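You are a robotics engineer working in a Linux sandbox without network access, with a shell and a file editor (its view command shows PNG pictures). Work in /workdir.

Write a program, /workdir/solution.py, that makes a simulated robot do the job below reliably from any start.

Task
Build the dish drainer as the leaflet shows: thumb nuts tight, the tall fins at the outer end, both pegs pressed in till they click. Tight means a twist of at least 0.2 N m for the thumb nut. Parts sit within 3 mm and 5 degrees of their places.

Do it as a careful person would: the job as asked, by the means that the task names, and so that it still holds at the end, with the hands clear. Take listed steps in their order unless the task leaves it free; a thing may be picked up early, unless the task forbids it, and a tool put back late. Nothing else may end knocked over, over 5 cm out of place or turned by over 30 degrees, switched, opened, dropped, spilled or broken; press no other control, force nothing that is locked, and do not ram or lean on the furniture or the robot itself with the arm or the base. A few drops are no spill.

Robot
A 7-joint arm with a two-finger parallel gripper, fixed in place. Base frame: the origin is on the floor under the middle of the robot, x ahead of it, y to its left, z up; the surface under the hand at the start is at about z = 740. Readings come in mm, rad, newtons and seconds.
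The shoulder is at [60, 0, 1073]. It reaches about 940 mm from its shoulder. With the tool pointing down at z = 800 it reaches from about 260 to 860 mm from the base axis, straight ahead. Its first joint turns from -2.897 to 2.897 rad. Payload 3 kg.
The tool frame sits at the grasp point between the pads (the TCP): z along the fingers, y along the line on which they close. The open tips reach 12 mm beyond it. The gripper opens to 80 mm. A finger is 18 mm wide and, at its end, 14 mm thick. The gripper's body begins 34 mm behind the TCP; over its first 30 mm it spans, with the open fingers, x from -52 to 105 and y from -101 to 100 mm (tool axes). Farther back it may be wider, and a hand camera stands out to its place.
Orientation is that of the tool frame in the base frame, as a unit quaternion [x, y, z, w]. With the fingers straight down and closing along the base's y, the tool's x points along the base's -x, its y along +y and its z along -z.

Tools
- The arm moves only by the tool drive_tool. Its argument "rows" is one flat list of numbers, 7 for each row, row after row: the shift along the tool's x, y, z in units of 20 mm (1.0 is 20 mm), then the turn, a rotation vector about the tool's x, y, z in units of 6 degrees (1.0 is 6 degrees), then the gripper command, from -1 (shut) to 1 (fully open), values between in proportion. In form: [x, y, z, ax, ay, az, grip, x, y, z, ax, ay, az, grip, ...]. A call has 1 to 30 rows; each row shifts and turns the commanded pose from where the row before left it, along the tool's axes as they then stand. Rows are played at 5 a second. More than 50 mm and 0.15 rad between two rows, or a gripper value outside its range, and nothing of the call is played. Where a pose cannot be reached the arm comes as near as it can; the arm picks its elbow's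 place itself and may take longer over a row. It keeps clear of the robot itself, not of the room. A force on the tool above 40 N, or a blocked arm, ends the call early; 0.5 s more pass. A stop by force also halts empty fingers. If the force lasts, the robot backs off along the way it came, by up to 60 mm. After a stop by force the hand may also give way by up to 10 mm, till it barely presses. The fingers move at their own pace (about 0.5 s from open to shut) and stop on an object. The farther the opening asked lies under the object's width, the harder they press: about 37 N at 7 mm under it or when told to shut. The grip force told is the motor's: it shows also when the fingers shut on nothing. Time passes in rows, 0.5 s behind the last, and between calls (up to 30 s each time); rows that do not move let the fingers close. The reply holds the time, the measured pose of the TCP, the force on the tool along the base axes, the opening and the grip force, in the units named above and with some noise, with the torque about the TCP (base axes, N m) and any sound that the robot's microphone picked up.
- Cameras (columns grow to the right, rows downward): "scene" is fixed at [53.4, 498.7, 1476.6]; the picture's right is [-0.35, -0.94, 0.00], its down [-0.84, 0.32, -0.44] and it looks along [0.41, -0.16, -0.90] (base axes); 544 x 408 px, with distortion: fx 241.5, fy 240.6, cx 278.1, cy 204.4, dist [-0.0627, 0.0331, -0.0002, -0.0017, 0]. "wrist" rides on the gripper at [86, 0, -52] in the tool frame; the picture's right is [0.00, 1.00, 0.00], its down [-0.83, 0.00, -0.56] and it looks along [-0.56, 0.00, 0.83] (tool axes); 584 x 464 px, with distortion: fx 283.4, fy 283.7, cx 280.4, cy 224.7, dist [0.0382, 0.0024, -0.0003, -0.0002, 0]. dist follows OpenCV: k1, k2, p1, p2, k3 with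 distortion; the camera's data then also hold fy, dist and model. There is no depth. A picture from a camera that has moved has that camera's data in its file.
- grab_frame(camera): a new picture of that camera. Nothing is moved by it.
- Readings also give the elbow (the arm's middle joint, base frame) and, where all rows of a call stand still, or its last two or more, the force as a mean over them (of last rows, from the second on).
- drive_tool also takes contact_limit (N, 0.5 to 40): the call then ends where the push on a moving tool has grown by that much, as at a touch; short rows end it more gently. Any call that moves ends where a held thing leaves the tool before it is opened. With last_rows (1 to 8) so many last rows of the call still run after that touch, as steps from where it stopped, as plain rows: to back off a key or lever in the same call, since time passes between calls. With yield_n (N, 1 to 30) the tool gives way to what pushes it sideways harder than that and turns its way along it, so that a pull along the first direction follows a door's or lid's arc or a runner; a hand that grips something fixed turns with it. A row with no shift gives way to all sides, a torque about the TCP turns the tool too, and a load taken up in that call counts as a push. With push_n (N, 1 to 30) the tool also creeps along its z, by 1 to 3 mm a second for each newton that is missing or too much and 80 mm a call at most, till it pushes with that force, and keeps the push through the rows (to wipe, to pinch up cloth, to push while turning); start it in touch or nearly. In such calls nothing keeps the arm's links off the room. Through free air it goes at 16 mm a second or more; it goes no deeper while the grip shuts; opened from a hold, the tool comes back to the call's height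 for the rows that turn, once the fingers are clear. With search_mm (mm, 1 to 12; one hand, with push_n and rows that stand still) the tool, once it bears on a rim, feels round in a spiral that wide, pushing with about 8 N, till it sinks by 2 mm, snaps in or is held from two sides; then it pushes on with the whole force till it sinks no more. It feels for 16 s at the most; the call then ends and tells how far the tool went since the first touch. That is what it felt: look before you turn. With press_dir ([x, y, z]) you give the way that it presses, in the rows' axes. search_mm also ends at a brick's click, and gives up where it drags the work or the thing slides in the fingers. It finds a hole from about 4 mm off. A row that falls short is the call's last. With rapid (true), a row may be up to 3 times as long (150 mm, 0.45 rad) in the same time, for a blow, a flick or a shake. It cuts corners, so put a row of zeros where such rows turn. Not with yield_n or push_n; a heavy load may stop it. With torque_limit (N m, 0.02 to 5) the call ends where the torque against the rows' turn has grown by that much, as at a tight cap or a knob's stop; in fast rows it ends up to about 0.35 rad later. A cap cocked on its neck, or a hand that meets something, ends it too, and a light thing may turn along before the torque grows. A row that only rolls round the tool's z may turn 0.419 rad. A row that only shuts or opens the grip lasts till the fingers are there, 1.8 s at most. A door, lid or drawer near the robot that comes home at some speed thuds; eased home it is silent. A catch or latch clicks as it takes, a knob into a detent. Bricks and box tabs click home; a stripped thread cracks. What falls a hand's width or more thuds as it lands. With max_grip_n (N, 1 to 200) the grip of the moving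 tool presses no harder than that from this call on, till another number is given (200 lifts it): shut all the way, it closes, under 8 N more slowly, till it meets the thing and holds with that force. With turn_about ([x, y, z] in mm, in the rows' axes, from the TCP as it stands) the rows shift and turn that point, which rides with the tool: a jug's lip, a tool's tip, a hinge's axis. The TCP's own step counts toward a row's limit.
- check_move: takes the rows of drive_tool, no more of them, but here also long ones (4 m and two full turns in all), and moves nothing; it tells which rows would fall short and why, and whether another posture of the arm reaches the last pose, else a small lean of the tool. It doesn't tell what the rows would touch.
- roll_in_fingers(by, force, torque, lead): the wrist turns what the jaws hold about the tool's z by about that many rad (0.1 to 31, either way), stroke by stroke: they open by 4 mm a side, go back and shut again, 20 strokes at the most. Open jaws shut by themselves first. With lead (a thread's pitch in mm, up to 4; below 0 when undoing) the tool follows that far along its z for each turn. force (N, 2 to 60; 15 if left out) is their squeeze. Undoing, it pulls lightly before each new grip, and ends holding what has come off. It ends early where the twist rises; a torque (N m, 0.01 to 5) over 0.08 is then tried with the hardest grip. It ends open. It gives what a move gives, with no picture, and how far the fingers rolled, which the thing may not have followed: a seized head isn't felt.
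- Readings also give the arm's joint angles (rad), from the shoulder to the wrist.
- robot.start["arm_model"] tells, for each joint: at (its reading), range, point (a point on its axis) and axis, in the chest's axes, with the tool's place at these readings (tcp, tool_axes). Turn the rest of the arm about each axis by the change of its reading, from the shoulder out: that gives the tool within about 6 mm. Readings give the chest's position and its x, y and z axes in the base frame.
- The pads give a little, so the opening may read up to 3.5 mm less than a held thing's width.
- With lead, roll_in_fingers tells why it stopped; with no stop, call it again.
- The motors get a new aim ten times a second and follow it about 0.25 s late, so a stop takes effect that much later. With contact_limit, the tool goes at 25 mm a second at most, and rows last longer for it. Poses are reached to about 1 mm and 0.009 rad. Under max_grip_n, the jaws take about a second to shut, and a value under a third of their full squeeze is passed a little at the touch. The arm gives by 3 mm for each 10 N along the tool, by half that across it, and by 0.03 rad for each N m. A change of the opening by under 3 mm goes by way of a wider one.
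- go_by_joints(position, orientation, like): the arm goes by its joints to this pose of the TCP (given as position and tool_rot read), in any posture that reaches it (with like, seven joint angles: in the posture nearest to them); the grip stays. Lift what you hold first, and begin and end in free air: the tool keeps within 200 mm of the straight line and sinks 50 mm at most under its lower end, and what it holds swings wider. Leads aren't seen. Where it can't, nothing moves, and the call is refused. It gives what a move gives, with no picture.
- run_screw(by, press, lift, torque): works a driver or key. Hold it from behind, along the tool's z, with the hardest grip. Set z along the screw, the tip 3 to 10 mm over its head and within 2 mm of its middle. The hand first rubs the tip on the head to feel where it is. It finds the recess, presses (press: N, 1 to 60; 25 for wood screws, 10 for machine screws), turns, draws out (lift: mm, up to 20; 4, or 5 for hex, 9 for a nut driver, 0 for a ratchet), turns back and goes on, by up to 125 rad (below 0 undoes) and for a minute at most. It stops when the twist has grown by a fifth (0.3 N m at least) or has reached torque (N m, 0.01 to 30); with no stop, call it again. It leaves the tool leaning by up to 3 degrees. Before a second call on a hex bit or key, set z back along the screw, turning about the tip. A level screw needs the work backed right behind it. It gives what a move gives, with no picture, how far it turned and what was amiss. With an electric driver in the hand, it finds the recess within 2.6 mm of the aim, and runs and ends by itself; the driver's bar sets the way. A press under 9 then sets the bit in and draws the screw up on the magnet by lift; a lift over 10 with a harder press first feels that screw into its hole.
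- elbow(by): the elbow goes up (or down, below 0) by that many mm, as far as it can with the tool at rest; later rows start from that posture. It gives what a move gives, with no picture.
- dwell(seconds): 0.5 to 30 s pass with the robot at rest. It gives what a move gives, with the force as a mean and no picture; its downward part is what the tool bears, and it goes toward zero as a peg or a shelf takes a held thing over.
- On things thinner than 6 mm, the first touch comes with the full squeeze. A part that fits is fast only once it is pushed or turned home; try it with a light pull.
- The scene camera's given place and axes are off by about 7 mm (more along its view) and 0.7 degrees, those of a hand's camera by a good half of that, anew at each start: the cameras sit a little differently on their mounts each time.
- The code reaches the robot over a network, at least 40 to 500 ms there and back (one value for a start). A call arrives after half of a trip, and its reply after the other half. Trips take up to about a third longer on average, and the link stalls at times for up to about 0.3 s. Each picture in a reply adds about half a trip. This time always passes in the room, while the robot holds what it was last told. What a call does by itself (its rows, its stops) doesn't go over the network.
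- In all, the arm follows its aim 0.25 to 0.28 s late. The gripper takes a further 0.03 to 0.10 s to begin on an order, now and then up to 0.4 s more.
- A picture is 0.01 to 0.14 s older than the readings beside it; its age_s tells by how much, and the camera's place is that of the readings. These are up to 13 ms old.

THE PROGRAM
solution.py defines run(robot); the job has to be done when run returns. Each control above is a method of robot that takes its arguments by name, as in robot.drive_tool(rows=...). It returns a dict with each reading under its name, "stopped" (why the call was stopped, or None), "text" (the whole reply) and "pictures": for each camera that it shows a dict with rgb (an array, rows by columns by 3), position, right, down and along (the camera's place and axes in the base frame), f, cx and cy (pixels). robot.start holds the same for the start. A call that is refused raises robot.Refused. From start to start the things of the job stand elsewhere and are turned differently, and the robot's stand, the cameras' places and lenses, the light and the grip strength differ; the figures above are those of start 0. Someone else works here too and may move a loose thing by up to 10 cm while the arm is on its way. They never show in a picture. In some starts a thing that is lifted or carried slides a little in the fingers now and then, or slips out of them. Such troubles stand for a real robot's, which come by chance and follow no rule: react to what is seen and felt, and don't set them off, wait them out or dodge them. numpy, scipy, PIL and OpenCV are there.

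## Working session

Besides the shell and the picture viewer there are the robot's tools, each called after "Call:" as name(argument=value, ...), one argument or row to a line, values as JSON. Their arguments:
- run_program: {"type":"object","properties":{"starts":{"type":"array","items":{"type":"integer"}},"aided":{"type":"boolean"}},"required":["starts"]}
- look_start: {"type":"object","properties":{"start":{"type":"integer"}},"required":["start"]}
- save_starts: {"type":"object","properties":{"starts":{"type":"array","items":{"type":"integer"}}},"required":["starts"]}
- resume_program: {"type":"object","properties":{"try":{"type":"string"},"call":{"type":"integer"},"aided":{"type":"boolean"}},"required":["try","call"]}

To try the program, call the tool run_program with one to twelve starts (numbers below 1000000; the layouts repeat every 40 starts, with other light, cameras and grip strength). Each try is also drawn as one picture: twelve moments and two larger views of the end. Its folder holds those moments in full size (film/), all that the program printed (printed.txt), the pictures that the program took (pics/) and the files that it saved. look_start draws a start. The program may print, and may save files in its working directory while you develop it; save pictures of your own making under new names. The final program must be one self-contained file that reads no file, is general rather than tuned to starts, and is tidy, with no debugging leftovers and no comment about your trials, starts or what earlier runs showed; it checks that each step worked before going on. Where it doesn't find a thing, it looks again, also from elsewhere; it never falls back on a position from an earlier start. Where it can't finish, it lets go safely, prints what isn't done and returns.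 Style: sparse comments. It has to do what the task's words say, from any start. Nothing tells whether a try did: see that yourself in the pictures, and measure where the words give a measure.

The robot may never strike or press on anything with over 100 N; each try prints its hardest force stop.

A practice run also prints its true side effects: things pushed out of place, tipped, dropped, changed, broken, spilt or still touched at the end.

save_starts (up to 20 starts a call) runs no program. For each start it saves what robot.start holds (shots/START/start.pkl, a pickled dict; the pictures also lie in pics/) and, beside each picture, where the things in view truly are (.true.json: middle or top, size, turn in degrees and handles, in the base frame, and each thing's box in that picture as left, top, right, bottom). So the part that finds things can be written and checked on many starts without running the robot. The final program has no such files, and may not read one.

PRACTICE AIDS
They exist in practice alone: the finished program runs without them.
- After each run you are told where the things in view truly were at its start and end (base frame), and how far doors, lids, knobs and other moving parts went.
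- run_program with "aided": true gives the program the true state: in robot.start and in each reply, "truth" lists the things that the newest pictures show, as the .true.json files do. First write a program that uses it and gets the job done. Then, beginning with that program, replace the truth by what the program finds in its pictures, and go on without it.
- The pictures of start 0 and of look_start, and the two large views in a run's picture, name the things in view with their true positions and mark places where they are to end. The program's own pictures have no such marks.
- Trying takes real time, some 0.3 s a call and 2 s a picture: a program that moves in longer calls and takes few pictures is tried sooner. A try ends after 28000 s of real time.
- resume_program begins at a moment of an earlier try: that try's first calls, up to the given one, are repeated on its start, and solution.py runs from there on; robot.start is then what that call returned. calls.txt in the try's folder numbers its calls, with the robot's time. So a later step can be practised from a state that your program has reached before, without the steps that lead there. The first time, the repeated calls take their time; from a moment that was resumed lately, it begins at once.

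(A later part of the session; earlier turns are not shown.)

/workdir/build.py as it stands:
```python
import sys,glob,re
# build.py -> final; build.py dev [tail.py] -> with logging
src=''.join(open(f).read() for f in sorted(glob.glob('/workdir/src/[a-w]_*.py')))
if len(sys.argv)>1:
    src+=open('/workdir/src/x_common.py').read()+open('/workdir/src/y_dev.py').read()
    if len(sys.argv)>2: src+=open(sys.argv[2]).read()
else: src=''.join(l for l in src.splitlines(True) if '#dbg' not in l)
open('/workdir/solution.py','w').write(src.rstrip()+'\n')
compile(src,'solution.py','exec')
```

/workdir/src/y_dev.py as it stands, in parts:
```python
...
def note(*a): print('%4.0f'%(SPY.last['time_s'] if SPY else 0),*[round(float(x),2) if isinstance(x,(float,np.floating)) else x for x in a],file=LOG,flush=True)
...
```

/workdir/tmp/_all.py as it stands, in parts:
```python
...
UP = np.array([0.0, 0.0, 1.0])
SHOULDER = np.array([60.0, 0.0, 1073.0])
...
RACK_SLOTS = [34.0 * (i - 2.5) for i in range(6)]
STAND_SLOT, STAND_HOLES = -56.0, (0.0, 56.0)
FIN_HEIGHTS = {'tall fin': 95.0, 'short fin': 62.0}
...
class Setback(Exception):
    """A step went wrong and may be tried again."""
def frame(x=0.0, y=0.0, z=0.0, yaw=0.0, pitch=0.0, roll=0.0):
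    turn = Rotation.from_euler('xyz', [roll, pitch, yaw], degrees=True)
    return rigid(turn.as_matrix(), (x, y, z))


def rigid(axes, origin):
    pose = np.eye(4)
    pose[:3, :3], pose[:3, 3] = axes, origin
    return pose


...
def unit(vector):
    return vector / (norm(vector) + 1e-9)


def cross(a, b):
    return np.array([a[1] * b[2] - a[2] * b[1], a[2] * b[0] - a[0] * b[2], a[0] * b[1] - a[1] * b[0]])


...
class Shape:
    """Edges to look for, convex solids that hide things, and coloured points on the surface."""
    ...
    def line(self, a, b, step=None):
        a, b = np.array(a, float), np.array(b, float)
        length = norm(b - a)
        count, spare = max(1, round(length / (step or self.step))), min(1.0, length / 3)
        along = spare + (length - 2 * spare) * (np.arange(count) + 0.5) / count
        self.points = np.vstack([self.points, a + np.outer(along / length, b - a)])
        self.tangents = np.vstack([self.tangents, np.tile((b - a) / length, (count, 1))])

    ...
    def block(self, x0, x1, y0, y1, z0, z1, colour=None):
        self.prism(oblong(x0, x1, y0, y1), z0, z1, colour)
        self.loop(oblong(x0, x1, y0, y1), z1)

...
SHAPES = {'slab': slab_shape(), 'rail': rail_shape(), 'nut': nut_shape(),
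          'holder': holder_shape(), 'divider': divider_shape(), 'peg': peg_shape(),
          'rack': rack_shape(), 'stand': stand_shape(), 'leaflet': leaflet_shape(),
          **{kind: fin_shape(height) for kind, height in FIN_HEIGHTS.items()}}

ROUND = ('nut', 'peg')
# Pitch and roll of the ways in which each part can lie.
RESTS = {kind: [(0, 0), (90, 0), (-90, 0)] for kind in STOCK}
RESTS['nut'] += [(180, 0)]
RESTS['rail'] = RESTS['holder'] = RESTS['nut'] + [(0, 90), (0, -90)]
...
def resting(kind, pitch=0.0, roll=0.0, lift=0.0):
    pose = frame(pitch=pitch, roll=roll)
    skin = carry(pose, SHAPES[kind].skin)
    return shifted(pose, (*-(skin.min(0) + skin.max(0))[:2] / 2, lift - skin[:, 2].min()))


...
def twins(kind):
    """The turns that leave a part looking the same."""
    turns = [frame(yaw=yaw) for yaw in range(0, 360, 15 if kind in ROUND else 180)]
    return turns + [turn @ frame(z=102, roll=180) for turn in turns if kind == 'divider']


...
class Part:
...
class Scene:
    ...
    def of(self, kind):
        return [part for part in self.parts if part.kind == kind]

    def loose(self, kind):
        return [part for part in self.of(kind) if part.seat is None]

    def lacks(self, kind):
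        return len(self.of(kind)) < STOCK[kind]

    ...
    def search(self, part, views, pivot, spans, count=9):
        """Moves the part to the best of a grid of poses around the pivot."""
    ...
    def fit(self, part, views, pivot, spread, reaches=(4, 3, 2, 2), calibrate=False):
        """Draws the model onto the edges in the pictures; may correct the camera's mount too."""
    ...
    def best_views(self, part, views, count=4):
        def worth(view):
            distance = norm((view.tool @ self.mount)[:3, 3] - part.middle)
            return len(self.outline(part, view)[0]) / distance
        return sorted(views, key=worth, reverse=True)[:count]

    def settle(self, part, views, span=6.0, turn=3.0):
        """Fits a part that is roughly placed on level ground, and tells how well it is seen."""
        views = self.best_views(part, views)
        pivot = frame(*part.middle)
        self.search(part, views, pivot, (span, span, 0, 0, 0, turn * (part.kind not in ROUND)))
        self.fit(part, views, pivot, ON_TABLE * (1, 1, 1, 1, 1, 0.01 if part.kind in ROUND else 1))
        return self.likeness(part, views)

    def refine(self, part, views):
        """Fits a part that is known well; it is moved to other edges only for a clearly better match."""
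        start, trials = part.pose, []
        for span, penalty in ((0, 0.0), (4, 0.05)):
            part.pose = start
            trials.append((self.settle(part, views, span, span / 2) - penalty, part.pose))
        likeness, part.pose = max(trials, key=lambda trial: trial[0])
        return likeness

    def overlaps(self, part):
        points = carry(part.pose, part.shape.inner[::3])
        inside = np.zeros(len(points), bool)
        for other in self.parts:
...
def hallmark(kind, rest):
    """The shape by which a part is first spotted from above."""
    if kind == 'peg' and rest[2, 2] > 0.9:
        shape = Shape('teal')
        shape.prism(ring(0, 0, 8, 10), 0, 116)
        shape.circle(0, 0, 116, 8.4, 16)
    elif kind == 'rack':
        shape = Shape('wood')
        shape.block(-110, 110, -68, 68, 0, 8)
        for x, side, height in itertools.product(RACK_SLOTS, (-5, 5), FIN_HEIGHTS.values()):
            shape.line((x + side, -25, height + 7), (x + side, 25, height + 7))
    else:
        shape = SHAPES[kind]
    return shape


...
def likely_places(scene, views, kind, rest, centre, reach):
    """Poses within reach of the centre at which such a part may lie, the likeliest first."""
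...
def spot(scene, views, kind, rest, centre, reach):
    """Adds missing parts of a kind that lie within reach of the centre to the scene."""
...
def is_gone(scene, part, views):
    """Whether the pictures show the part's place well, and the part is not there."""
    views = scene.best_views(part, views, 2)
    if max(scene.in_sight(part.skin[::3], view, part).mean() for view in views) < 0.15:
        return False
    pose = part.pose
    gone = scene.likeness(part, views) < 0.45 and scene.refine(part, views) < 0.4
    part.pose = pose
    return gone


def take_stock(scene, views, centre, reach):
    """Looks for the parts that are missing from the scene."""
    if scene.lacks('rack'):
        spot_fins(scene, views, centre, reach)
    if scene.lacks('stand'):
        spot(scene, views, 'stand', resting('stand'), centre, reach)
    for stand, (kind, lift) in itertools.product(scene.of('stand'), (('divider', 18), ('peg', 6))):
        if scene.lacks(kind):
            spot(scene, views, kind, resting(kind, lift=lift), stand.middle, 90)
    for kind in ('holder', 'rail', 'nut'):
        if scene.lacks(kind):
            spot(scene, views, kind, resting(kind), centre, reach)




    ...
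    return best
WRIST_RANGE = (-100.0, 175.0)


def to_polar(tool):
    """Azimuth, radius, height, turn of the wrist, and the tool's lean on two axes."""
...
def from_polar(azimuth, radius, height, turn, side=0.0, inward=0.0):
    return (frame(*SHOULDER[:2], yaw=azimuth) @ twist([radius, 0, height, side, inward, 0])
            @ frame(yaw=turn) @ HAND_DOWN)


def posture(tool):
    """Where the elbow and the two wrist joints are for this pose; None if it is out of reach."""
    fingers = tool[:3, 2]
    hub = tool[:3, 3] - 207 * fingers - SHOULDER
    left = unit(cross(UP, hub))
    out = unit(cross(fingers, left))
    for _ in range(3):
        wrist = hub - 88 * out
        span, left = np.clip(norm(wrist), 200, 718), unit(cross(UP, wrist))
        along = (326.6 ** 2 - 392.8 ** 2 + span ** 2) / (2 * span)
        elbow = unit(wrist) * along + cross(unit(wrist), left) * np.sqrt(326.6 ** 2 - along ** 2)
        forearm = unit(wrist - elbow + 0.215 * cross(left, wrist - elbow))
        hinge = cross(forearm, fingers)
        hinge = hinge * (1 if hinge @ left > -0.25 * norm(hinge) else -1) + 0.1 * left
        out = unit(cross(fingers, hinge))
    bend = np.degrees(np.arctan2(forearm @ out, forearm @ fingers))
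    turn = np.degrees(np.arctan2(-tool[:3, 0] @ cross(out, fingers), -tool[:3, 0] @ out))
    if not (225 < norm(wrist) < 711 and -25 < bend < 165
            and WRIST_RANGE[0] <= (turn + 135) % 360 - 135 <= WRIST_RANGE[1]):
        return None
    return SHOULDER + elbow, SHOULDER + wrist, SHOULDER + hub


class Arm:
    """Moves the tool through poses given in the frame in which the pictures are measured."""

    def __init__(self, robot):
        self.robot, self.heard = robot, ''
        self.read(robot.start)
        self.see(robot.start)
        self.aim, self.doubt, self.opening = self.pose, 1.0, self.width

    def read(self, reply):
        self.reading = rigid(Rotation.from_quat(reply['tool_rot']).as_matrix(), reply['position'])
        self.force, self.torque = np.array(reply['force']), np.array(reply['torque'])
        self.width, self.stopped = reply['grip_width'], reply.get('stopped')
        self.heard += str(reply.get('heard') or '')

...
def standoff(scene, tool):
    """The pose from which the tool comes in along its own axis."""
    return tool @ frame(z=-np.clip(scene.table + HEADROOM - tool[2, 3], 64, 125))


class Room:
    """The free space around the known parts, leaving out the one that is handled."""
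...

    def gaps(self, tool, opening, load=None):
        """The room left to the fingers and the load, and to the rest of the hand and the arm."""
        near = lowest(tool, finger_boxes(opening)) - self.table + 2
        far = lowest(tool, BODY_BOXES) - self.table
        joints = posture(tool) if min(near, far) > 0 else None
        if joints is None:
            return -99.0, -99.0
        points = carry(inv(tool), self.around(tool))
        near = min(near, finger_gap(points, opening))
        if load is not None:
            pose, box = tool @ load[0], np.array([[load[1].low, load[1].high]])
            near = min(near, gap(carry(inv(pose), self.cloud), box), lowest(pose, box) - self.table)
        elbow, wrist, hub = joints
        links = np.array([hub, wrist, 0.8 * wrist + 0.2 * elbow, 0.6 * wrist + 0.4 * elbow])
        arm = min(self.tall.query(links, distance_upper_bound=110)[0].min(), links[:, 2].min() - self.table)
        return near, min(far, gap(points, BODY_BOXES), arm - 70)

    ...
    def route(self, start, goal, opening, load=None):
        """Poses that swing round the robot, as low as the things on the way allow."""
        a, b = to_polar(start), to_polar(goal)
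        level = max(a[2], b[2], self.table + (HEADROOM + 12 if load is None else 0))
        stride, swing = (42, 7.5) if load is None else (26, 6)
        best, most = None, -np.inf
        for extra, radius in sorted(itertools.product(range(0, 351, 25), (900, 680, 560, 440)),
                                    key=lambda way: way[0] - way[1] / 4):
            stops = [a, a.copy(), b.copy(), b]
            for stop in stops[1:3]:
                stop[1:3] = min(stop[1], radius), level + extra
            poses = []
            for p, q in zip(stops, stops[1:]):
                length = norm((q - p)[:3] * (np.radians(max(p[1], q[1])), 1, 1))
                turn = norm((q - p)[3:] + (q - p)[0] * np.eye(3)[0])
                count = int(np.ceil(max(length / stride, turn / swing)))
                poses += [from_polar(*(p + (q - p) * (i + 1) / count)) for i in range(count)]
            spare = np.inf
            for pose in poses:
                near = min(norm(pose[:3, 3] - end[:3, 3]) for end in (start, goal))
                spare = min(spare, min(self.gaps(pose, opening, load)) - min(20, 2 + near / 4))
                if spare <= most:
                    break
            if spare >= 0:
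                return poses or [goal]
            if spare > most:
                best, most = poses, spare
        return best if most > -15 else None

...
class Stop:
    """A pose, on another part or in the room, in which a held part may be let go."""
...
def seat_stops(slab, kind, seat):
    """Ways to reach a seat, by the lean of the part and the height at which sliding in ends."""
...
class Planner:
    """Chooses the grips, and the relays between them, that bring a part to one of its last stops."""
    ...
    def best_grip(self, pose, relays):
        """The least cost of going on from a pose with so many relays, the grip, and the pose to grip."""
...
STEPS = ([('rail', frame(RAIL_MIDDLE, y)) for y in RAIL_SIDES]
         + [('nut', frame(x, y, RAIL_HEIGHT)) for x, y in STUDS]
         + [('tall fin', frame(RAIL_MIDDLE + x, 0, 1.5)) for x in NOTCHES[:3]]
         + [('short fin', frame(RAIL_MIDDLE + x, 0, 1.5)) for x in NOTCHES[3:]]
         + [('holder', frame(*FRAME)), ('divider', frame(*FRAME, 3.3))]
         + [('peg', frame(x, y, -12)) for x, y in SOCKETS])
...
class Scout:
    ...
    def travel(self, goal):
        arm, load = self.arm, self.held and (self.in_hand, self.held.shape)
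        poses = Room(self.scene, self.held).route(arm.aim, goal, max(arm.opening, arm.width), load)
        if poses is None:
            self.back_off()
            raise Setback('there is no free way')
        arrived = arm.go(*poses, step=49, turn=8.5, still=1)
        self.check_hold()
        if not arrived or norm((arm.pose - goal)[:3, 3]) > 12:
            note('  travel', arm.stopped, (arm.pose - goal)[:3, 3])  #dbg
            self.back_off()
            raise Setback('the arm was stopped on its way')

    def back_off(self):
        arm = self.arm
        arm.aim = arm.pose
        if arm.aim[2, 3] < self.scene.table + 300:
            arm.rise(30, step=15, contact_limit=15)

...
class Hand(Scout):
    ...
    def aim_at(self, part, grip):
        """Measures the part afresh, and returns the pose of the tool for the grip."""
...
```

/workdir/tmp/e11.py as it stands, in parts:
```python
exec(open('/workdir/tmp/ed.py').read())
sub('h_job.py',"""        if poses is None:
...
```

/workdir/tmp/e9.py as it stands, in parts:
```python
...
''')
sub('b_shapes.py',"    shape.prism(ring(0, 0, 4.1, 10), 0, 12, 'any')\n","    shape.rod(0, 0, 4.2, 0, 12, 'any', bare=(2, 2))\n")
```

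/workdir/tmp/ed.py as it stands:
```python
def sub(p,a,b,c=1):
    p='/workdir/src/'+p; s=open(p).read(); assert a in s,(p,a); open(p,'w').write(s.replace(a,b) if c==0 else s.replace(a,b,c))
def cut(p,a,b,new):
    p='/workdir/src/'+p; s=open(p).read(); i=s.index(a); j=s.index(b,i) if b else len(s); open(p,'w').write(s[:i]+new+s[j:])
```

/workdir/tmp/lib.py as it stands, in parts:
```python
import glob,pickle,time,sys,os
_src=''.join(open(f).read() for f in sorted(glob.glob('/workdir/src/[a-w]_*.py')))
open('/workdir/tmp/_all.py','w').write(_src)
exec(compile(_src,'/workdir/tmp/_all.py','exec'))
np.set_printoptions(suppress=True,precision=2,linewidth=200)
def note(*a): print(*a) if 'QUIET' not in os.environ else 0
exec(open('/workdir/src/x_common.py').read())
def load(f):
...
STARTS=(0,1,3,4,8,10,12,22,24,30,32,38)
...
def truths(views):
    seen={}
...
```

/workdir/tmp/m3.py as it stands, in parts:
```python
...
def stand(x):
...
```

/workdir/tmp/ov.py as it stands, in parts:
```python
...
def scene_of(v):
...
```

View /workdir/tmp/o1.png

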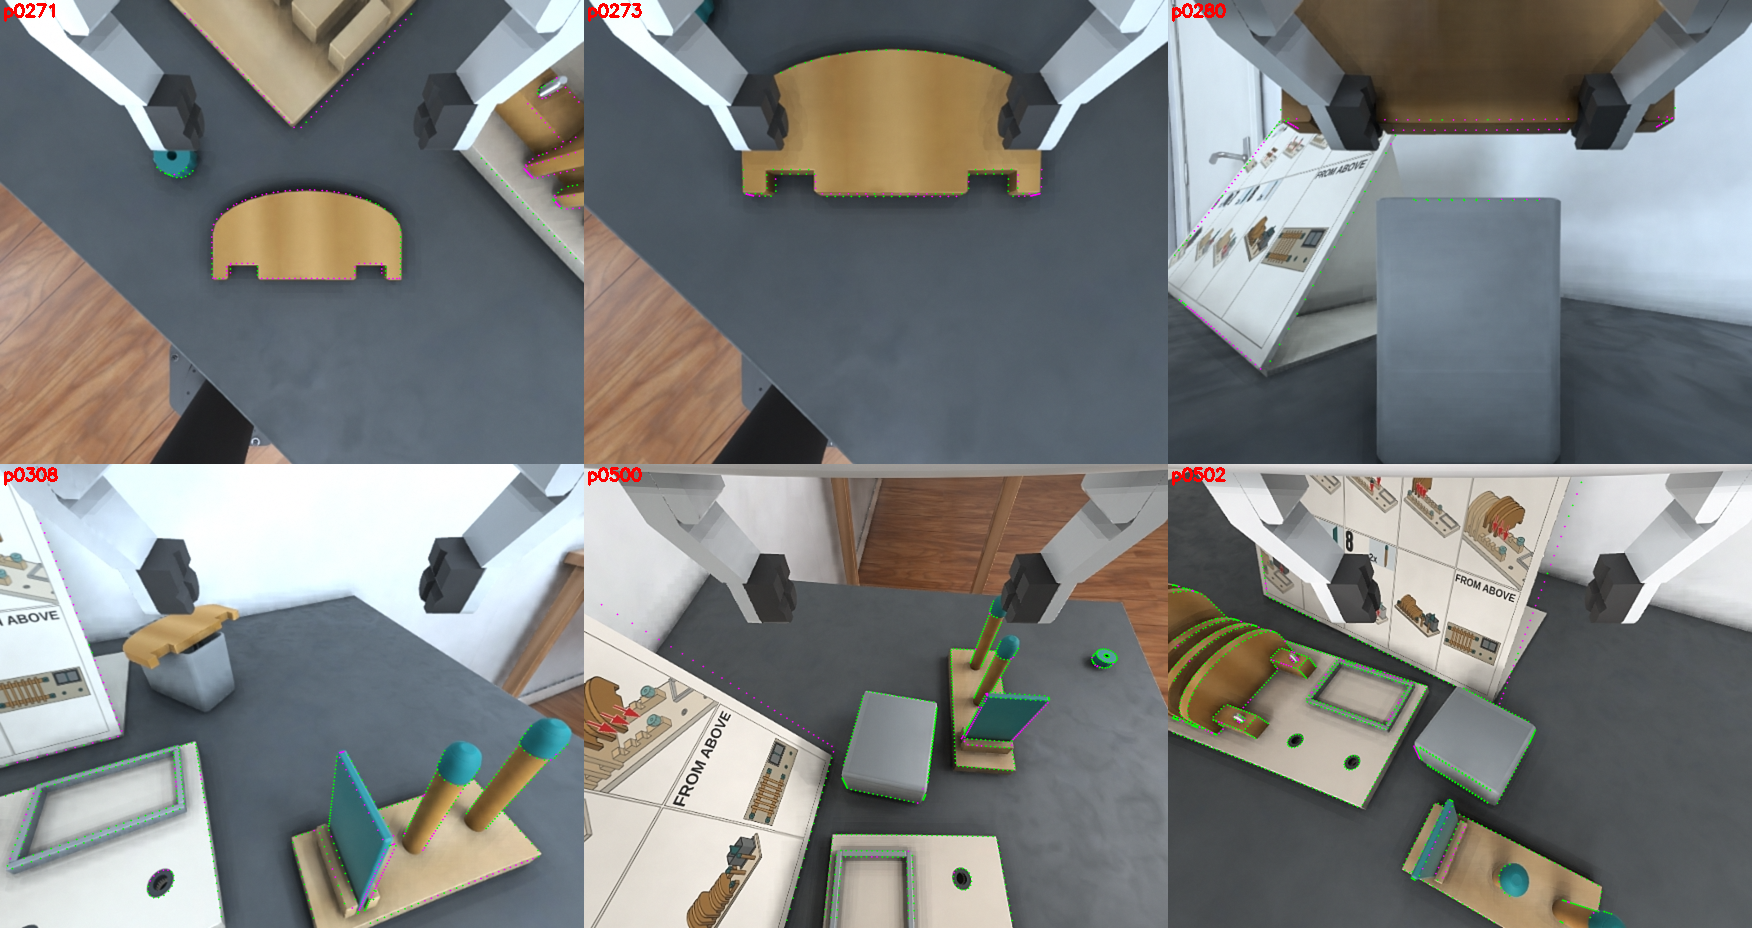

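```bash
cd /workdir; cat > tmp/rt.py <<'E'
__name__='x'; exec(open('/workdir/tmp/ov.py').read())
def why(tool):
    fingers = tool[:3, 2]
    hub = tool[:3, 3] - 207 * fingers - SHOULDER
    left = unit(cross(UP, hub)); out = unit(cross(fingers, left))
    for _ in range(3):
        wrist = hub - 88 * out
        span, left = np.clip(norm(wrist), 200, 718), unit(cross(UP, wrist))
        along = (326.6 ** 2 - 392.8 ** 2 + span ** 2) / (2 * span)
        elbow = unit(wrist) * along + cross(unit(wrist), left) * np.sqrt(326.6 ** 2 - along ** 2)
        forearm = unit(wrist - elbow + 0.215 * cross(left, wrist - elbow))
        hinge = cross(forearm, fingers)
        hinge = hinge * (1 if hinge @ left > -0.25 * norm(hinge) else -1) + 0.1 * left
        out = unit(cross(fingers, hinge))
    bend = np.degrees(np.arctan2(forearm @ out, forearm @ fingers))
    turn = np.degrees(np.arctan2(-tool[:3, 0] @ cross(out, fingers), -tool[:3, 0] @ out))
    return np.array([norm(wrist),bend,(turn+135)%360-135]).round()
v=load('runs/026_start98/p0281.pkl'); sc=scene_of(v); peg=sc.parts[-1]
pl=Planner(sc,peg,seat_stops(sc.of('slab')[0],'peg',STEPS[-1][1]))
c,g,pose=pl.best_grip(peg.pose,0); tool=pose@g.approach; goal=standoff(sc,tool)
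a,b=to_polar(v.tool),to_polar(goal); print(a,b)
room=Room(sc)
for f in np.linspace(0,1,11):
    p=a+(b-a)*f; p[2]=max(a[2],b[2]); t=from_polar(*p); print(p.round(),why(t),room.gaps(t,56))
print(why(goal),why(tool))
v=load('runs/026_start87/p0193.pkl'); print(why(v.tool), v.o['joint_angles'] if 'joint_angles' in v.o else v.o.keys())
import itertools
rows=[]
for f in sorted(glob.glob('runs/026_start*/p*.pkl'))[::7]:
    o=pickle.load(open(f,'rb')); t=rigid(Rotation.from_quat(o['tool_rot']).as_matrix(),o['position'])
    k=[k for k in o if 'joint' in k][0]; rows.append(np.r_[why(t),np.degrees(o[k])[[2,4,5,6]]])
rows=np.array(rows); rows=rows[np.argsort(rows[:,2])]
print(rows[:8].round()); print(rows[-10:].round())
print(pickle.load(open('shots/0/start.pkl','rb'))['arm_model'])
E
QUIET=1 python3 tmp/rt.py
```

```text
[  8.81 594.18 920.93  55.26  -3.32   2.43] [  -0.29  516.13  848.52 -126.57   37.73  -28.  ]
[  9. 594. 921.  55.  -3.   2.] [519.  48.  52.] (np.float64(30.0), np.float64(30.0))
[  8. 586. 921.  37.   1.  -1.] [499.  43.  38.] (np.float64(30.0), np.float64(30.0))
[  7. 579. 921.  19.   5.  -4.] [481.  38.  25.] (np.float64(30.0), np.float64(30.0))
[  6. 571. 921.   1.   9.  -7.] [463.  34.  14.] (np.float64(30.0), np.float64(30.0))
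[  5. 563. 921. -17.  13. -10.] [448.  31.   3.] (np.float64(30.0), np.float64(30.0))
[  4. 555. 921. -36.  17. -13.] [434.  29.  -6.] (np.float64(30.0), np.float64(30.0))
[  3. 547. 921. -54.  21. -16.] [422.  29. -15.] (np.float64(30.0), np.float64(30.0))
[  2. 540. 921. -72.  25. -19.] [412.  30. -23.] (np.float64(30.0), np.float64(30.0))
[  2. 532. 921. -90.  30. -22.] [403.  32. -32.] (np.float64(30.0), np.float64(30.0))
[   1.  524.  921. -108.   34.  -25.] [395.  36. -41.] (np.float64(30.0), np.float64(30.0))
[  -0.  516.  921. -127.   38.  -28.] [387.  40. -52.] (np.float64(30.0), np.float64(30.0))
[402.  40. -40.] [485.  36. -42.]
[643.  52. 176.] dict_keys(['stopped', 'text', 'time_s', 'position', 'tool_rot', 'force', 'torque', 'grip_width', 'grip_force', 'joint angles', 'elbow', "joints allow a turn about the tool's z of", 'chest position', 'chest axes', 'truth', 'pictures', 'taken', 'mount', 'tint', 'parts', 'held'])
[[505.  54. -84.  49. -63.  70.  97.]
 [532.  33. -77.   8.  42.  30.  76.]
 [560.  50. -77.  19. -58.  57.  85.]
 [524.  52. -67.   3.   5.  52.  67.]
 [709.  69. -60.  15. -15.  70.  64.]
 [701.  79. -56.  30. -20.  80.  64.]
 [701.  78. -56.  -3.   6.  78.  54.]
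 [276.  49. -56.  28.  23.  52.  42.]]
[[ 487.   32.   95.   12.  -10.   32.  -88.]
 [ 267.   25.   96.   -2.   -1.   25.  -95.]
 [ 452.   29.   98.   39.  -31.   34.  -77.]
 [ 373.   30.   99.    3.   -1.   30.  -99.]
 [ 303.    9.  100.   12.  -16.   10.  -88.]
 [ 595.   44.  101.   18.  -17.   46.  -92.]
 [ 617.   43.  105.   44.  -48.   54.  -80.]
 [ 476.   36.  106.   70.  -57.   56.  -70.]
 [ 438.   34.  109.   28.  -13.   34. -100.]
 [ 424.   59.  148.   70.   -9.    1.  -90.]]
{'at': [0.2131, -0.53285, 0.01484, 2.59181, 0.00855, 1.08298, 0.22183], 'range': [[-2.86234, 2.86234], [-1.72788, 1.72788], [-2.86234, 2.86234], [0.10472, 3.03687], [-2.86234, 2.86234], [-0.57596, 3.12414], [-3.64774, 2.07694]], 'point': [[60.0, 0.0, 0.0], [60.0, 0.0, 0.0], [-96.9, -33.9, 272.2], [-27.7, -17.7, 314.1], [340.7, 66.1, 206.9], [340.7, 66.1, 206.9], [426.6, 85.4, 99.8]], 'axis': [[0.0, 0.0, 1.0], [-0.2114, 0.9774, 0.0], [-0.4965, -0.1074, 0.8614], [-0.2238, 0.9746, -0.0075], [0.8616, 0.1943, -0.469], [-0.22, 0.9755, 0.0], [-0.0003, -0.0001, -1.0]], 'slides': [False, False, False, False, False, False, False], 'tcp': [426.5, 85.4, -0.2], 'tool_axes': [[-1.0, 0.0001, 0.0003], [0.0001, 1.0, -0.0001], [-0.0003, -0.0001, -1.0]]}
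```

```bash
cd /workdir; cat tmp/ed.py; cp -r src tmp/src_v3; cat > tmp/x1.py <<'E'
exec(open('/workdir/tmp/ed.py').read())
sub('f_arm','''def posture(tool):
    """Where the elbow and the two wrist joints are for this pose; None if it is out of reach."""''','''def posture(tool, margin=1.0):
    """The elbow, the two wrist joints and the last joint's turn for this pose; None if out of reach."""''')
sub('f_arm','''    if not (225 < norm(wrist) < 711 and -25 < bend < 165
            and WRIST_RANGE[0] <= (turn + 135) % 360 - 135 <= WRIST_RANGE[1]):
        return None
    return SHOULDER + elbow, SHOULDER + wrist, SHOULDER + hub''','''    state = np.array([norm(wrist), bend, (turn + 135) % 360 - 135])
    if (state < ARM_LIMITS[0] + margin * ARM_MARGINS[0]).any() or (state > ARM_LIMITS[1] - margin * ARM_MARGINS[1]).any():
        return None
    return SHOULDER + elbow, SHOULDER + wrist, SHOULDER + hub, state[2]''')
sub('f_arm','''WRIST_RANGE = (-100.0, 175.0)
''','''

# The least and the most of the arm's stretch, the wrist's bend and the last joint's turn.
ARM_LIMITS = np.array([(215.0, -30.0, -113.0), (716.0, 173.0, 200.0)])
ARM_MARGINS = np.array([(10.0, 5.0, 13.0), (5.0, 8.0, 25.0)])
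''')
sub('f_arm','''class Arm:''','''def unwound(tool):
    """The polar form of a pose, with the turn counted the way the last joint goes."""
    polar, joints = to_polar(tool), posture(tool, -1.0)
    if joints:
        polar[3] += 360 * round((joints[3] - polar[3]) / 360)
    return polar


class Arm:''')
sub('g_plan','def gaps(self, tool, opening, load=None):','def gaps(self, tool, opening, load=None, margin=1.0):')
sub('g_plan','joints = posture(tool) if','joints = posture(tool, margin) if')
sub('g_plan','elbow, wrist, hub = joints','elbow, wrist, hub, _ = joints')
sub('g_plan','a, b = to_polar(start), to_polar(goal)','a, b = unwound(start), unwound(goal)')
sub('g_plan','min(self.gaps(pose, opening, load)) - min(20','min(self.gaps(pose, opening, load, 0.0)) - min(20')
sub('d_scene','''        start, trials = part.pose, []
        for span, penalty in ((0, 0.0), (4, 0.05)):
            part.pose = start
            trials.append((self.settle(part, views, span, span / 2) - penalty, part.pose))
''','''        start, trials = part.pose, []
        for span, penalty in ((0, 0.0), (4, 0.05)):
            part.pose = start
            trials.append((self.settle(part, views, span, span / 2) - penalty, part.pose))
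        if part.kind in SLOTTED and start[2, 2] > 0.9:
            part.pose, sideways = start, 16.0 * (part.kind == 'peg')
            self.search(part, views, start, (0, 0, 0, sideways, 16, 0), 25)
            self.fit(part, views, start, (1, 1, 0.3, 0.1 + sideways / 4, 4, 0.5))
            trials.append((self.likeness(part, views) - 0.12, part.pose))
''')
sub('b_shapes','''ROUND = ('nut', 'peg')
''','''ROUND = ('nut', 'peg')
# These stand loosely in a slot or a hole, and may lean there.
SLOTTED = (*FIN_HEIGHTS, 'divider', 'peg')
''')
sub('e_find','''    pose = part.pose
    gone = scene.likeness(part, views) < 0.45 and scene.refine(part, views) < 0.4
    part.pose = pose
    return gone
''','''    pose = part.pose
    if scene.likeness(part, views) > 0.45:
        return False
    likeness = scene.refine(part, views)
    if likeness < 0.6:
        part.pose = pose
    return likeness < 0.4
''')
sub('e_find','''    for stand, (kind, lift) in itertools.product(scene.of('stand'), (('divider', 18), ('peg', 6))):
        if scene.lacks(kind):
            spot(scene, views, kind, resting(kind, lift=lift), stand.middle, 90)
''','''    for stand, (kind, slot) in itertools.product(scene.of('stand'), STAND_SLOTS):
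        part = Part(kind, stand.pose @ slot)
        taken = any(norm((other.pose - part.pose)[:3, 3]) < 8 for other in scene.of(kind))
        if scene.lacks(kind) and not taken:
            likeness = scene.refine(part, scene.best_views(part, views))
            note('  slot', kind, part.middle, part.pose[2, :3] * 10, '%.2f' % likeness)  #dbg
            scene.parts += [part] * bool(likeness > 0.5)
''')
cut('e_find','''    if kind == 'peg' and rest[2, 2] > 0.9:''','''    elif kind == 'rack':''','''    if kind == 'rack':''') if 0 else 0
E
python3 tmp/x1.py; grep -n "STAND_SLOT\|STAND_HOLES" src/*
```

```text
def sub(p,a,b,c=1):
    p='/workdir/src/'+p; s=open(p).read(); assert a in s,(p,a); open(p,'w').write(s.replace(a,b) if c==0 else s.replace(a,b,c))
def cut(p,a,b,new):
    p='/workdir/src/'+p; s=open(p).read(); i=s.index(a); j=s.index(b,i) if b else len(s); open(p,'w').write(s[:i]+new+s[j:])
src/a_head.py:30:STAND_SLOT, STAND_HOLES = -56.0, (0.0, 56.0)
src/b_shapes.py:190:    for x in STAND_HOLES:
src/g_plan.py:226:            stops += [Stop(stand, frame(x, 0, 6) @ twin, 12) for x in STAND_HOLES]
src/g_plan.py:228:            stops.append(Stop(stand, frame(STAND_SLOT, 0, 18) @ twin, 18))Traceback (most recent call last):
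  File "/workdir/tmp/x1.py", line 2, in <module>
    sub('f_arm','''def posture(tool):
    ~~~^^^^^^^^^^^^^^^^^^^^^^^^^^^^^^
        """Where the elbow and the two wrist joints are for this pose; None if it is out of reach."""''','''def posture(tool, margin=1.0):
        ^^^^^^^^^^^^^^^^^^^^^^^^^^^^^^^^^^^^^^^^^^^^^^^^^^^^^^^^^^^^^^^^^^^^^^^^^^^^^^^^^^^^^^^^^^^^^^^^^^^^^^^^^^^^^^^^^^^^^^^^^^^^^^^^^^
        """The elbow, the two wrist joints and the last joint's turn for this pose; None if out of reach."""''')
        ^^^^^^^^^^^^^^^^^^^^^^^^^^^^^^^^^^^^^^^^^^^^^^^^^^^^^^^^^^^^^^^^^^^^^^^^^^^^^^^^^^^^^^^^^^^^^^^^^^^^^^^^
  File "<string>", line 2, in sub
FileNotFoundError: [Errno 2] No such file or directory: '/workdir/src/f_arm'
```

```bash
cd /workdir; sed -i "s#p='/workdir/src/'+p;#p='/workdir/src/'+p+('' if p.endswith('.py') else '.py');#" tmp/ed.py; cat > tmp/x2.py <<'E'
import glob,pickle,numpy as np
np.set_printoptions(suppress=True,precision=1,linewidth=200)
R=[]
for d in sorted(glob.glob('runs/0[12][0-9]_start*')):
    for f in sorted(glob.glob(d+'/p0*.pkl'))[9:16]:
        o=pickle.load(open(f,'rb')); P=o['parts']
        if len(P)>=20:
            s=[p for k,p,_ in P if k=='stand'][0]
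            r=[np.linalg.inv(s)@p for k,p,_ in P if k in('divider',)]+sorted([np.linalg.inv(s)@p for k,p,_ in P if k=='peg'],key=lambda p:p[0,3])
            R.append(np.r_[np.concatenate([p[:3,3] for p in r]),np.degrees(np.arctan2(r[0][1,0],r[0][0,0]))%180]); break
R=np.array(R); R[:,-1]=(R[:,-1]+90)%180-90
print(len(R)); print(R.min(0)); print(np.median(R,0)); print(R.max(0)); print(R.std(0))
E
python3 tmp/x2.py; cat tmp/c5.py
```

```text
66
[-56.2  -1.5  17.8 -56.5  -3.7   5.8  -0.3  -0.8   5.9  -1.2]
[-55.7  -0.1  18.   -0.1   0.    6.   55.9   0.2   6.    0.2]
[56.2  1.  18.2  3.6  4.6  6.1 57.2  1.3  6.1  2. ]
[46.8  0.5  0.1 23.6  0.8  0.1 23.5  0.4  0.1  0.7]
import os; os.environ['QUIET']='1'
exec(open('/workdir/tmp/lib.py').read())
for s in (map(int,sys.argv[1:]) if len(sys.argv)>1 else STARTS):
    g=gt_scene(s); V=survey(s); sc=Scene(); sc.balance(V[:6]); t=time.time()
    slab=spot_slab(sc,V[:6]); sc.parts=[slab]; lf=spot_leaflet(sc,V[:6],slab); sc.parts.append(lf)
    c=calibrate(sc,slab,V); sc.settle(lf,V); take_stock(sc,V,slab.pose[:3,3],620)
    bad=[]
    for p in g.parts:
        c2=[norm(q.middle-p.middle) for q in sc.of(p.kind)]
        if not c2 or min(c2)>2: bad.append((p.kind,round(min(c2,default=99),1)))
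    st=sc.of('stand'); d=sc.of('divider')
    print(s,'%.2f'%c,bad,[k for k in STOCK if sc.lacks(k)],[carry(inv(st[0].pose),p.pose[:3,3]).round(1) for p in d+sc.of('peg')] if st else None,'%.0fs'%(time.time()-t),flush=True)
```

```bash
cd /workdir; python3 - <<'E'
s=open('tmp/x1.py').read()
i=s.index("sub('e_find','''    for stand, (kind, lift)")
s=s[:i]+r'''
cut('e_find',"""    if scene.lacks('stand'):""","""    for kind in ('holder', 'rail', 'nut'):""","""    ways_round = (0, 180) if scene.lacks('stand') else (0,)
    if scene.lacks('stand'):
        spot(scene, views, 'stand', centre, reach)
    for stand in scene.of('stand'):
        fill_stand(scene, views, stand, ways_round)
""")
sub('e_find','spot(scene, views, kind, resting(kind), centre, reach)','spot(scene, views, kind, centre, reach)')
sub('e_find','def spot(scene, views, kind, rest, centre, reach):','def spot(scene, views, kind, centre, reach):')
sub('e_find','likely_places(scene, views, kind, rest, centre, reach), 40)','likely_places(scene, views, kind, centre, reach), 40)')
sub('e_find',"likely_places(scene, views, 'slab', resting('slab'), (350","likely_places(scene, views, 'slab', (350")
sub('e_find',"likely_places(scene, views, 'rack', np.eye(4), centre","likely_places(scene, views, 'rack', centre")
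sub('e_find','def likely_places(scene, views, kind, rest, centre, reach):','def likely_places(scene, views, kind, centre, reach):')
sub('e_find','    shape = hallmark(kind, rest)\n',"    shape, rest = loaded_rack() if kind == 'rack' else SHAPES[kind], resting(kind)\n")
sub('e_find',"    upright_round = kind in ROUND and abs(rest[2, 2]) > 0.9\n","")
sub('e_find',"[0] if upright_round else","[0] if kind in ROUND else")
cut('e_find','def hallmark','def plan_of',"""def loaded_rack():
    \"\"\"The shape by which the rack is first spotted from above.\"\"\"
    shape = Shape('wood')
    shape.block(-110, 110, -68, 68, 0, 8)
    for x, side, height in itertools.product(RACK_SLOTS, (-5, 5), FIN_HEIGHTS.values()):
        shape.line((x + side, -25, height + 7), (x + side, 25, height + 7))
    return shape


""")
sub('e_find','def is_gone(',"""def fill_stand(scene, views, stand, ways_round):
    \"\"\"Finds the missing parts that are in the stand, which also tell which way round it is.\"\"\"
    known, start, trials = scene.parts, stand.pose, []
    for yaw in ways_round:
        scene.parts, stand.pose, merit = list(known), start @ frame(yaw=yaw), 0.0
        for kind, x, z in STAND_SLOTS:
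            part = Part(kind, stand.pose @ frame(x, 0, z))
            if scene.lacks(kind) and all(norm((other.pose - part.pose)[:3, 3]) > 8 for other in scene.of(kind)):
                likeness = scene.refine(part, scene.best_views(part, views))
                note('  slot', kind, part.middle, part.pose[2, :3] * 10, '%.2f' % likeness)  #dbg
                if likeness > 0.5:
                    scene.parts.append(part)
                    merit += likeness
        trials.append((merit + scene.likeness(stand, scene.best_views(stand, views)), stand.pose, scene.parts))
    _, stand.pose, scene.parts = max(trials, key=lambda trial: trial[0])


def is_gone(""")
sub('a_head',"STAND_SLOT, STAND_HOLES = -56.0, (0.0, 56.0)","STAND_SLOTS = (('divider', -56.0, 18.0), ('peg', 0.0, 6.0), ('peg', 56.0, 6.0))")
sub('b_shapes',"    for x in STAND_HOLES:","    for _, x, _ in STAND_SLOTS[1:]:")
cut('g_plan',"    for stand, twin in itertools.product(scene.of('stand'), twins(kind)):","    for holder in scene.loose('holder'):","""    for stand, (fitting, x, z) in itertools.product(scene.of('stand'), STAND_SLOTS):
        if kind == fitting:
            stops += [Stop(stand, frame(x, 0, z) @ twin, 12 if kind == 'peg' else 18) for twin in twins(kind)]
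""")
sub('h_job',"""        self.travel(standoff(self.scene, tool))
        tool = self.aim_at(part, grip)
""","""        grip.cost += 3
        self.travel(standoff(self.scene, tool))
        grip.cost -= 3
        tool = self.aim_at(part, grip)
""") if 0 else 0
'''
open('tmp/x1.py','w').write(s)
E
python3 tmp/x1.py && OMP_NUM_THREADS=1 python3 tmp/c5.py 0 1 3 4 8 10 > tmp/o1.txt & cd /workdir; sleep 3; OMP_NUM_THREADS=1 python3 tmp/c5.py 12 22 24 30 32 38; wait; cat tmp/o1.txt
```

```text
12 0.93 [] [] [array([-56. ,   0. ,  18.1]), array([-0.6, -0.1,  6.1]), array([54.8, -0.8,  6. ])] 34s
22 0.95 [] [] [array([-55.5,   0.1,  18.1]), array([0.3, 0.8, 6. ]), array([56.2,  0.3,  6. ])] 33s
24 0.90 [('holder', np.float64(6.2))] [] [array([-55.5,  -1.2,  18. ]), array([ 0.3, -0.7,  6. ]), array([55.8, -0.5,  6. ])] 34s
30 0.94 [] [] [array([-55.5,   1. ,  18. ]), array([-0.1,  0.6,  6. ]), array([55.7,  0.3,  6.1])] 35s
32 0.94 [] [] [array([-56.2,  -0.3,  18.1]), array([-0.3,  0. ,  6. ]), array([56. ,  0.8,  6. ])] 34s
38 0.94 [] [] [array([-55.8,   0.1,  18.1]), array([-0.1,  0.6,  6. ]), array([56. ,  0.9,  6. ])] 33s
0 0.87 [] [] [array([-56. ,   0.4,  18. ]), array([-0.1,  0.1,  6. ]), array([55.9,  0.4,  6. ])] 33s
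1 0.93 [] [] [array([-55.4,  -0.4,  18. ]), array([ 0.5, -0.4,  6. ]), array([56.5, -0.1,  6. ])] 33s
3 0.94 [('rack', np.float64(4.7))] [] [array([-55.9,   0.2,  18. ]), array([0.1, 0.2, 6. ]), array([55.5, -0. ,  6. ])] 34s
4 0.94 [('tall fin', np.float64(2.7)), ('short fin', np.float64(6.6))] [] [array([-55.9,   0.1,  18. ]), array([-0. , -0.2,  6. ]), array([56. ,  0.1,  6. ])] 35s
8 0.92 [] [] [array([-55.7,  -0.9,  18. ]), array([0.2, 0.2, 6. ]), array([56.2,  0.4,  6. ])] 34s
10 0.93 [] [] [array([-55.6,  -0.9,  18. ]), array([ 0.4, -0.6,  6. ]), array([56.1, -0.3,  6. ])] 34s
```

```bash
cd /workdir; cat > tmp/x1.py <<'E'
exec(open('/workdir/tmp/ed.py').read())
sub('h_job',"""        poses = Room(self.scene, self.held).route(arm.aim, goal, max(arm.opening, arm.width), load)
        if poses is None:
            self.back_off()
            raise Setback('there is no free way')
""","""        for _ in range(3):
            poses = Room(self.scene, self.held).route(arm.aim, goal, max(arm.opening, arm.width), load)
            if poses:
                break
            note('  WARN no route', to_polar(arm.aim).round(), to_polar(goal).round())  #dbg
            self.back_off()
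        else:
            raise Setback('there is no free way')
""")
sub('h_job',"""        self.travel(standoff(self.scene, tool))
        tool = self.aim_at(part, grip)
""","""        try:
            self.travel(standoff(self.scene, tool))
        except Setback:
            grip.cost += 6
            raise
        tool = self.aim_at(part, grip)
""")
E
python3 tmp/x1.py; python3 build.py dev; QUIET=1 OMP_NUM_THREADS=1 timeout 500 python3 tmp/pl.py 2>&1 | tail -20; cat tmp/sm.py
```

```text
17 start70 peg [-1.   0.  -0.1] relays 1 cost 19 w 15 at [-9.  0. 32.] tool [  9.   3. -16.] -> None up [-1.  0.  0.] 5s
18 start71 tall fin [-0.8  0.1 -0.6] NOWAY first grips 0 set() 0s
     drag [ 0. -0. 27.] [-87.  23.   0.] space 26.0 0s
19 start71 short fin [-0.9 -0.1 -0.4] relays 2 cost 16 w 68.4 at [-8.  0.  1.] tool [-85.  23.   6.] -> None up [-1.  0.  0.] 7s
20 start71 short fin [ 1.  0. -0.] relays 1 cost 12 w 68.4 at [-10.   0.   1.] tool [ -9.  -2. -12.] -> holder up [0. 0. 1.] 5s
21 start71 divider [-1.  0.  0.] relays 0 cost 12 w 50 at [-13.   0.  94.] tool [ 82. -24.   3.] -> slab up [0. 0. 1.] 0s
22 start72 tall fin [ 0.5 -0.   0.8] relays 0 cost 2 w 10 at [ 0.  0. 92.] tool [-42.  24. -21.] -> slab up [0. 0. 1.] 0s
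23 start72 divider [-0.9 -0.4  0. ] NOWAY first grips 0 set() 0s
     drag [  7. -12.  12.] [ 10. -39.   0.] space 28.0 0s
24 start73 short fin [-0.7  0.  -0.7] relays 2 cost 25 w 68.4 at [-8.  0.  1.] tool [ 71. -49.   8.] -> None up [-1.  0.  0.] 5s
25 start73 peg [-1. -0.  0.] relays 1 cost 8 w 15 at [-7.  0. 62.] tool [133.  -0.  -0.] -> None up [-1.  0.  0.] 6s
26 start74 tall fin [-0.7 -0.3  0.6] relays 0 cost 10 w 10 at [ 0. 48. 83.] tool [-6. 34. 16.] -> slab up [0. 0. 1.] 0s
27 start75 tall fin [-0.9  0.2  0.3] NOWAY first grips 0 set() 0s
     drag [ 0. -0. 23.] [-20.   0.   0.] space 0.0 0s
28 start75 peg [-1. -0.  0.] relays 1 cost 9 w 15 at [-7.  0. 32.] tool [ 9. -0.  0.] -> None up [-1.  0.  0.] 5s
29 start76 short fin [-1.   0.3 -0. ] NOWAY first grips 5 {68.4} 6s
     drag [ 0. -0. 20.] [-120.    0.    0.] space 17.0 0s
30 start76 peg [-1. -0.  0.] relays 0 cost 8 w 16.8 at [ -8.   0. 112.] tool [142.   7.   9.] -> slab up [0. 0. 1.] 1s
31 start79 tall fin [-0.7 -0.3  0.6] relays 0 cost 10 w 10 at [ 0. 25. 90.] tool [-34.  37.  -2.] -> slab up [0. 0. 1.] 0s
32 start79 tall fin [ 0.6 -0.   0.8] relays 0 cost 5 w 10 at [ 0.  0. 92.] tool [-48.  22. -25.] -> slab up [0. 0. 1.] 0s
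import sys,glob,re
nums=lambda s:[float(x) for x in re.findall(r'-?\d+\.?\d*',s)]
for d in sorted(sum([glob.glob('/workdir/runs/%s*'%a) for a in sys.argv[1:]],[])):
    try: L=open(d+'/log.txt').read().splitlines()
    except: print(d,'no log'); continue
    print('==',d.split('/')[-1],L[-1].strip())
    cur=''; n=0; pic=''; rec=False
    for i,l in enumerate(L):
        w=l.split()
        if '[p' in l: pic=w[1][3:6]
        if ' pick ' in l: cur=' '.join(w[2:4]).split('[')[0][:7]; n=0
        bad=any(k in l for k in('GONE','LOST','travel','Error','File "','WARN','FAILED','move holder',' rack ' if i>35 else '@@')) or ('HEARD' in l and 'snap' not in l and 'thud' not in l)
        if 'SETBACK' in l and 'slipped' not in l and 'moved' not in l: bad=True
        if 'LOST' in l: l=('drop ' if 'DROPPED' in ''.join(L[i-3:i]) else 'SLIP ')+l[l.index('['):l.index(']')+1]; l=w[0]+' '+l
        if 'fallen' in l and 'fallen' not in ''.join(L[i+1:i+6]): bad=True
        if ' to ' in l and 'slab' not in l: bad=True
        if 'found' in l and i>35: bad=True
        if 'down [' in l: n+=1; bad=n==5
        if 'sits' in l:
            v=nums(l.split('[')[1]); bad=max(map(abs,v[:6]))>2.4 or v[6]<0.5
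        if 'in hand' in l and 'in hand' not in L[i-1] and i+1<len(L):
            a,b=nums(l.split('hand')[1]),nums(L[i+1].split('hand')[1]); 
            if b[0]>a[0]+0.1 or max(a[0],b[0])<0.45: bad=True; l=l.split('[')[0]+' ->'+L[i+1].split('hand')[1]
        if '  slab [' in l: v=nums(l.split('[')[1]); bad=max(map(abs,v[:2]))>1.5 or v[3]<0.6
        if 'seen' in l: v=nums(l.split('seen')[1]); bad=v[0]<0.55 or max(map(abs,v[1:]))>3
        if bad: print('  ',cur,pic,re.sub(r'\.(?=[ \]])','',re.sub(' +',' ',l)).replace('-0 ','0 ')[:130])
```

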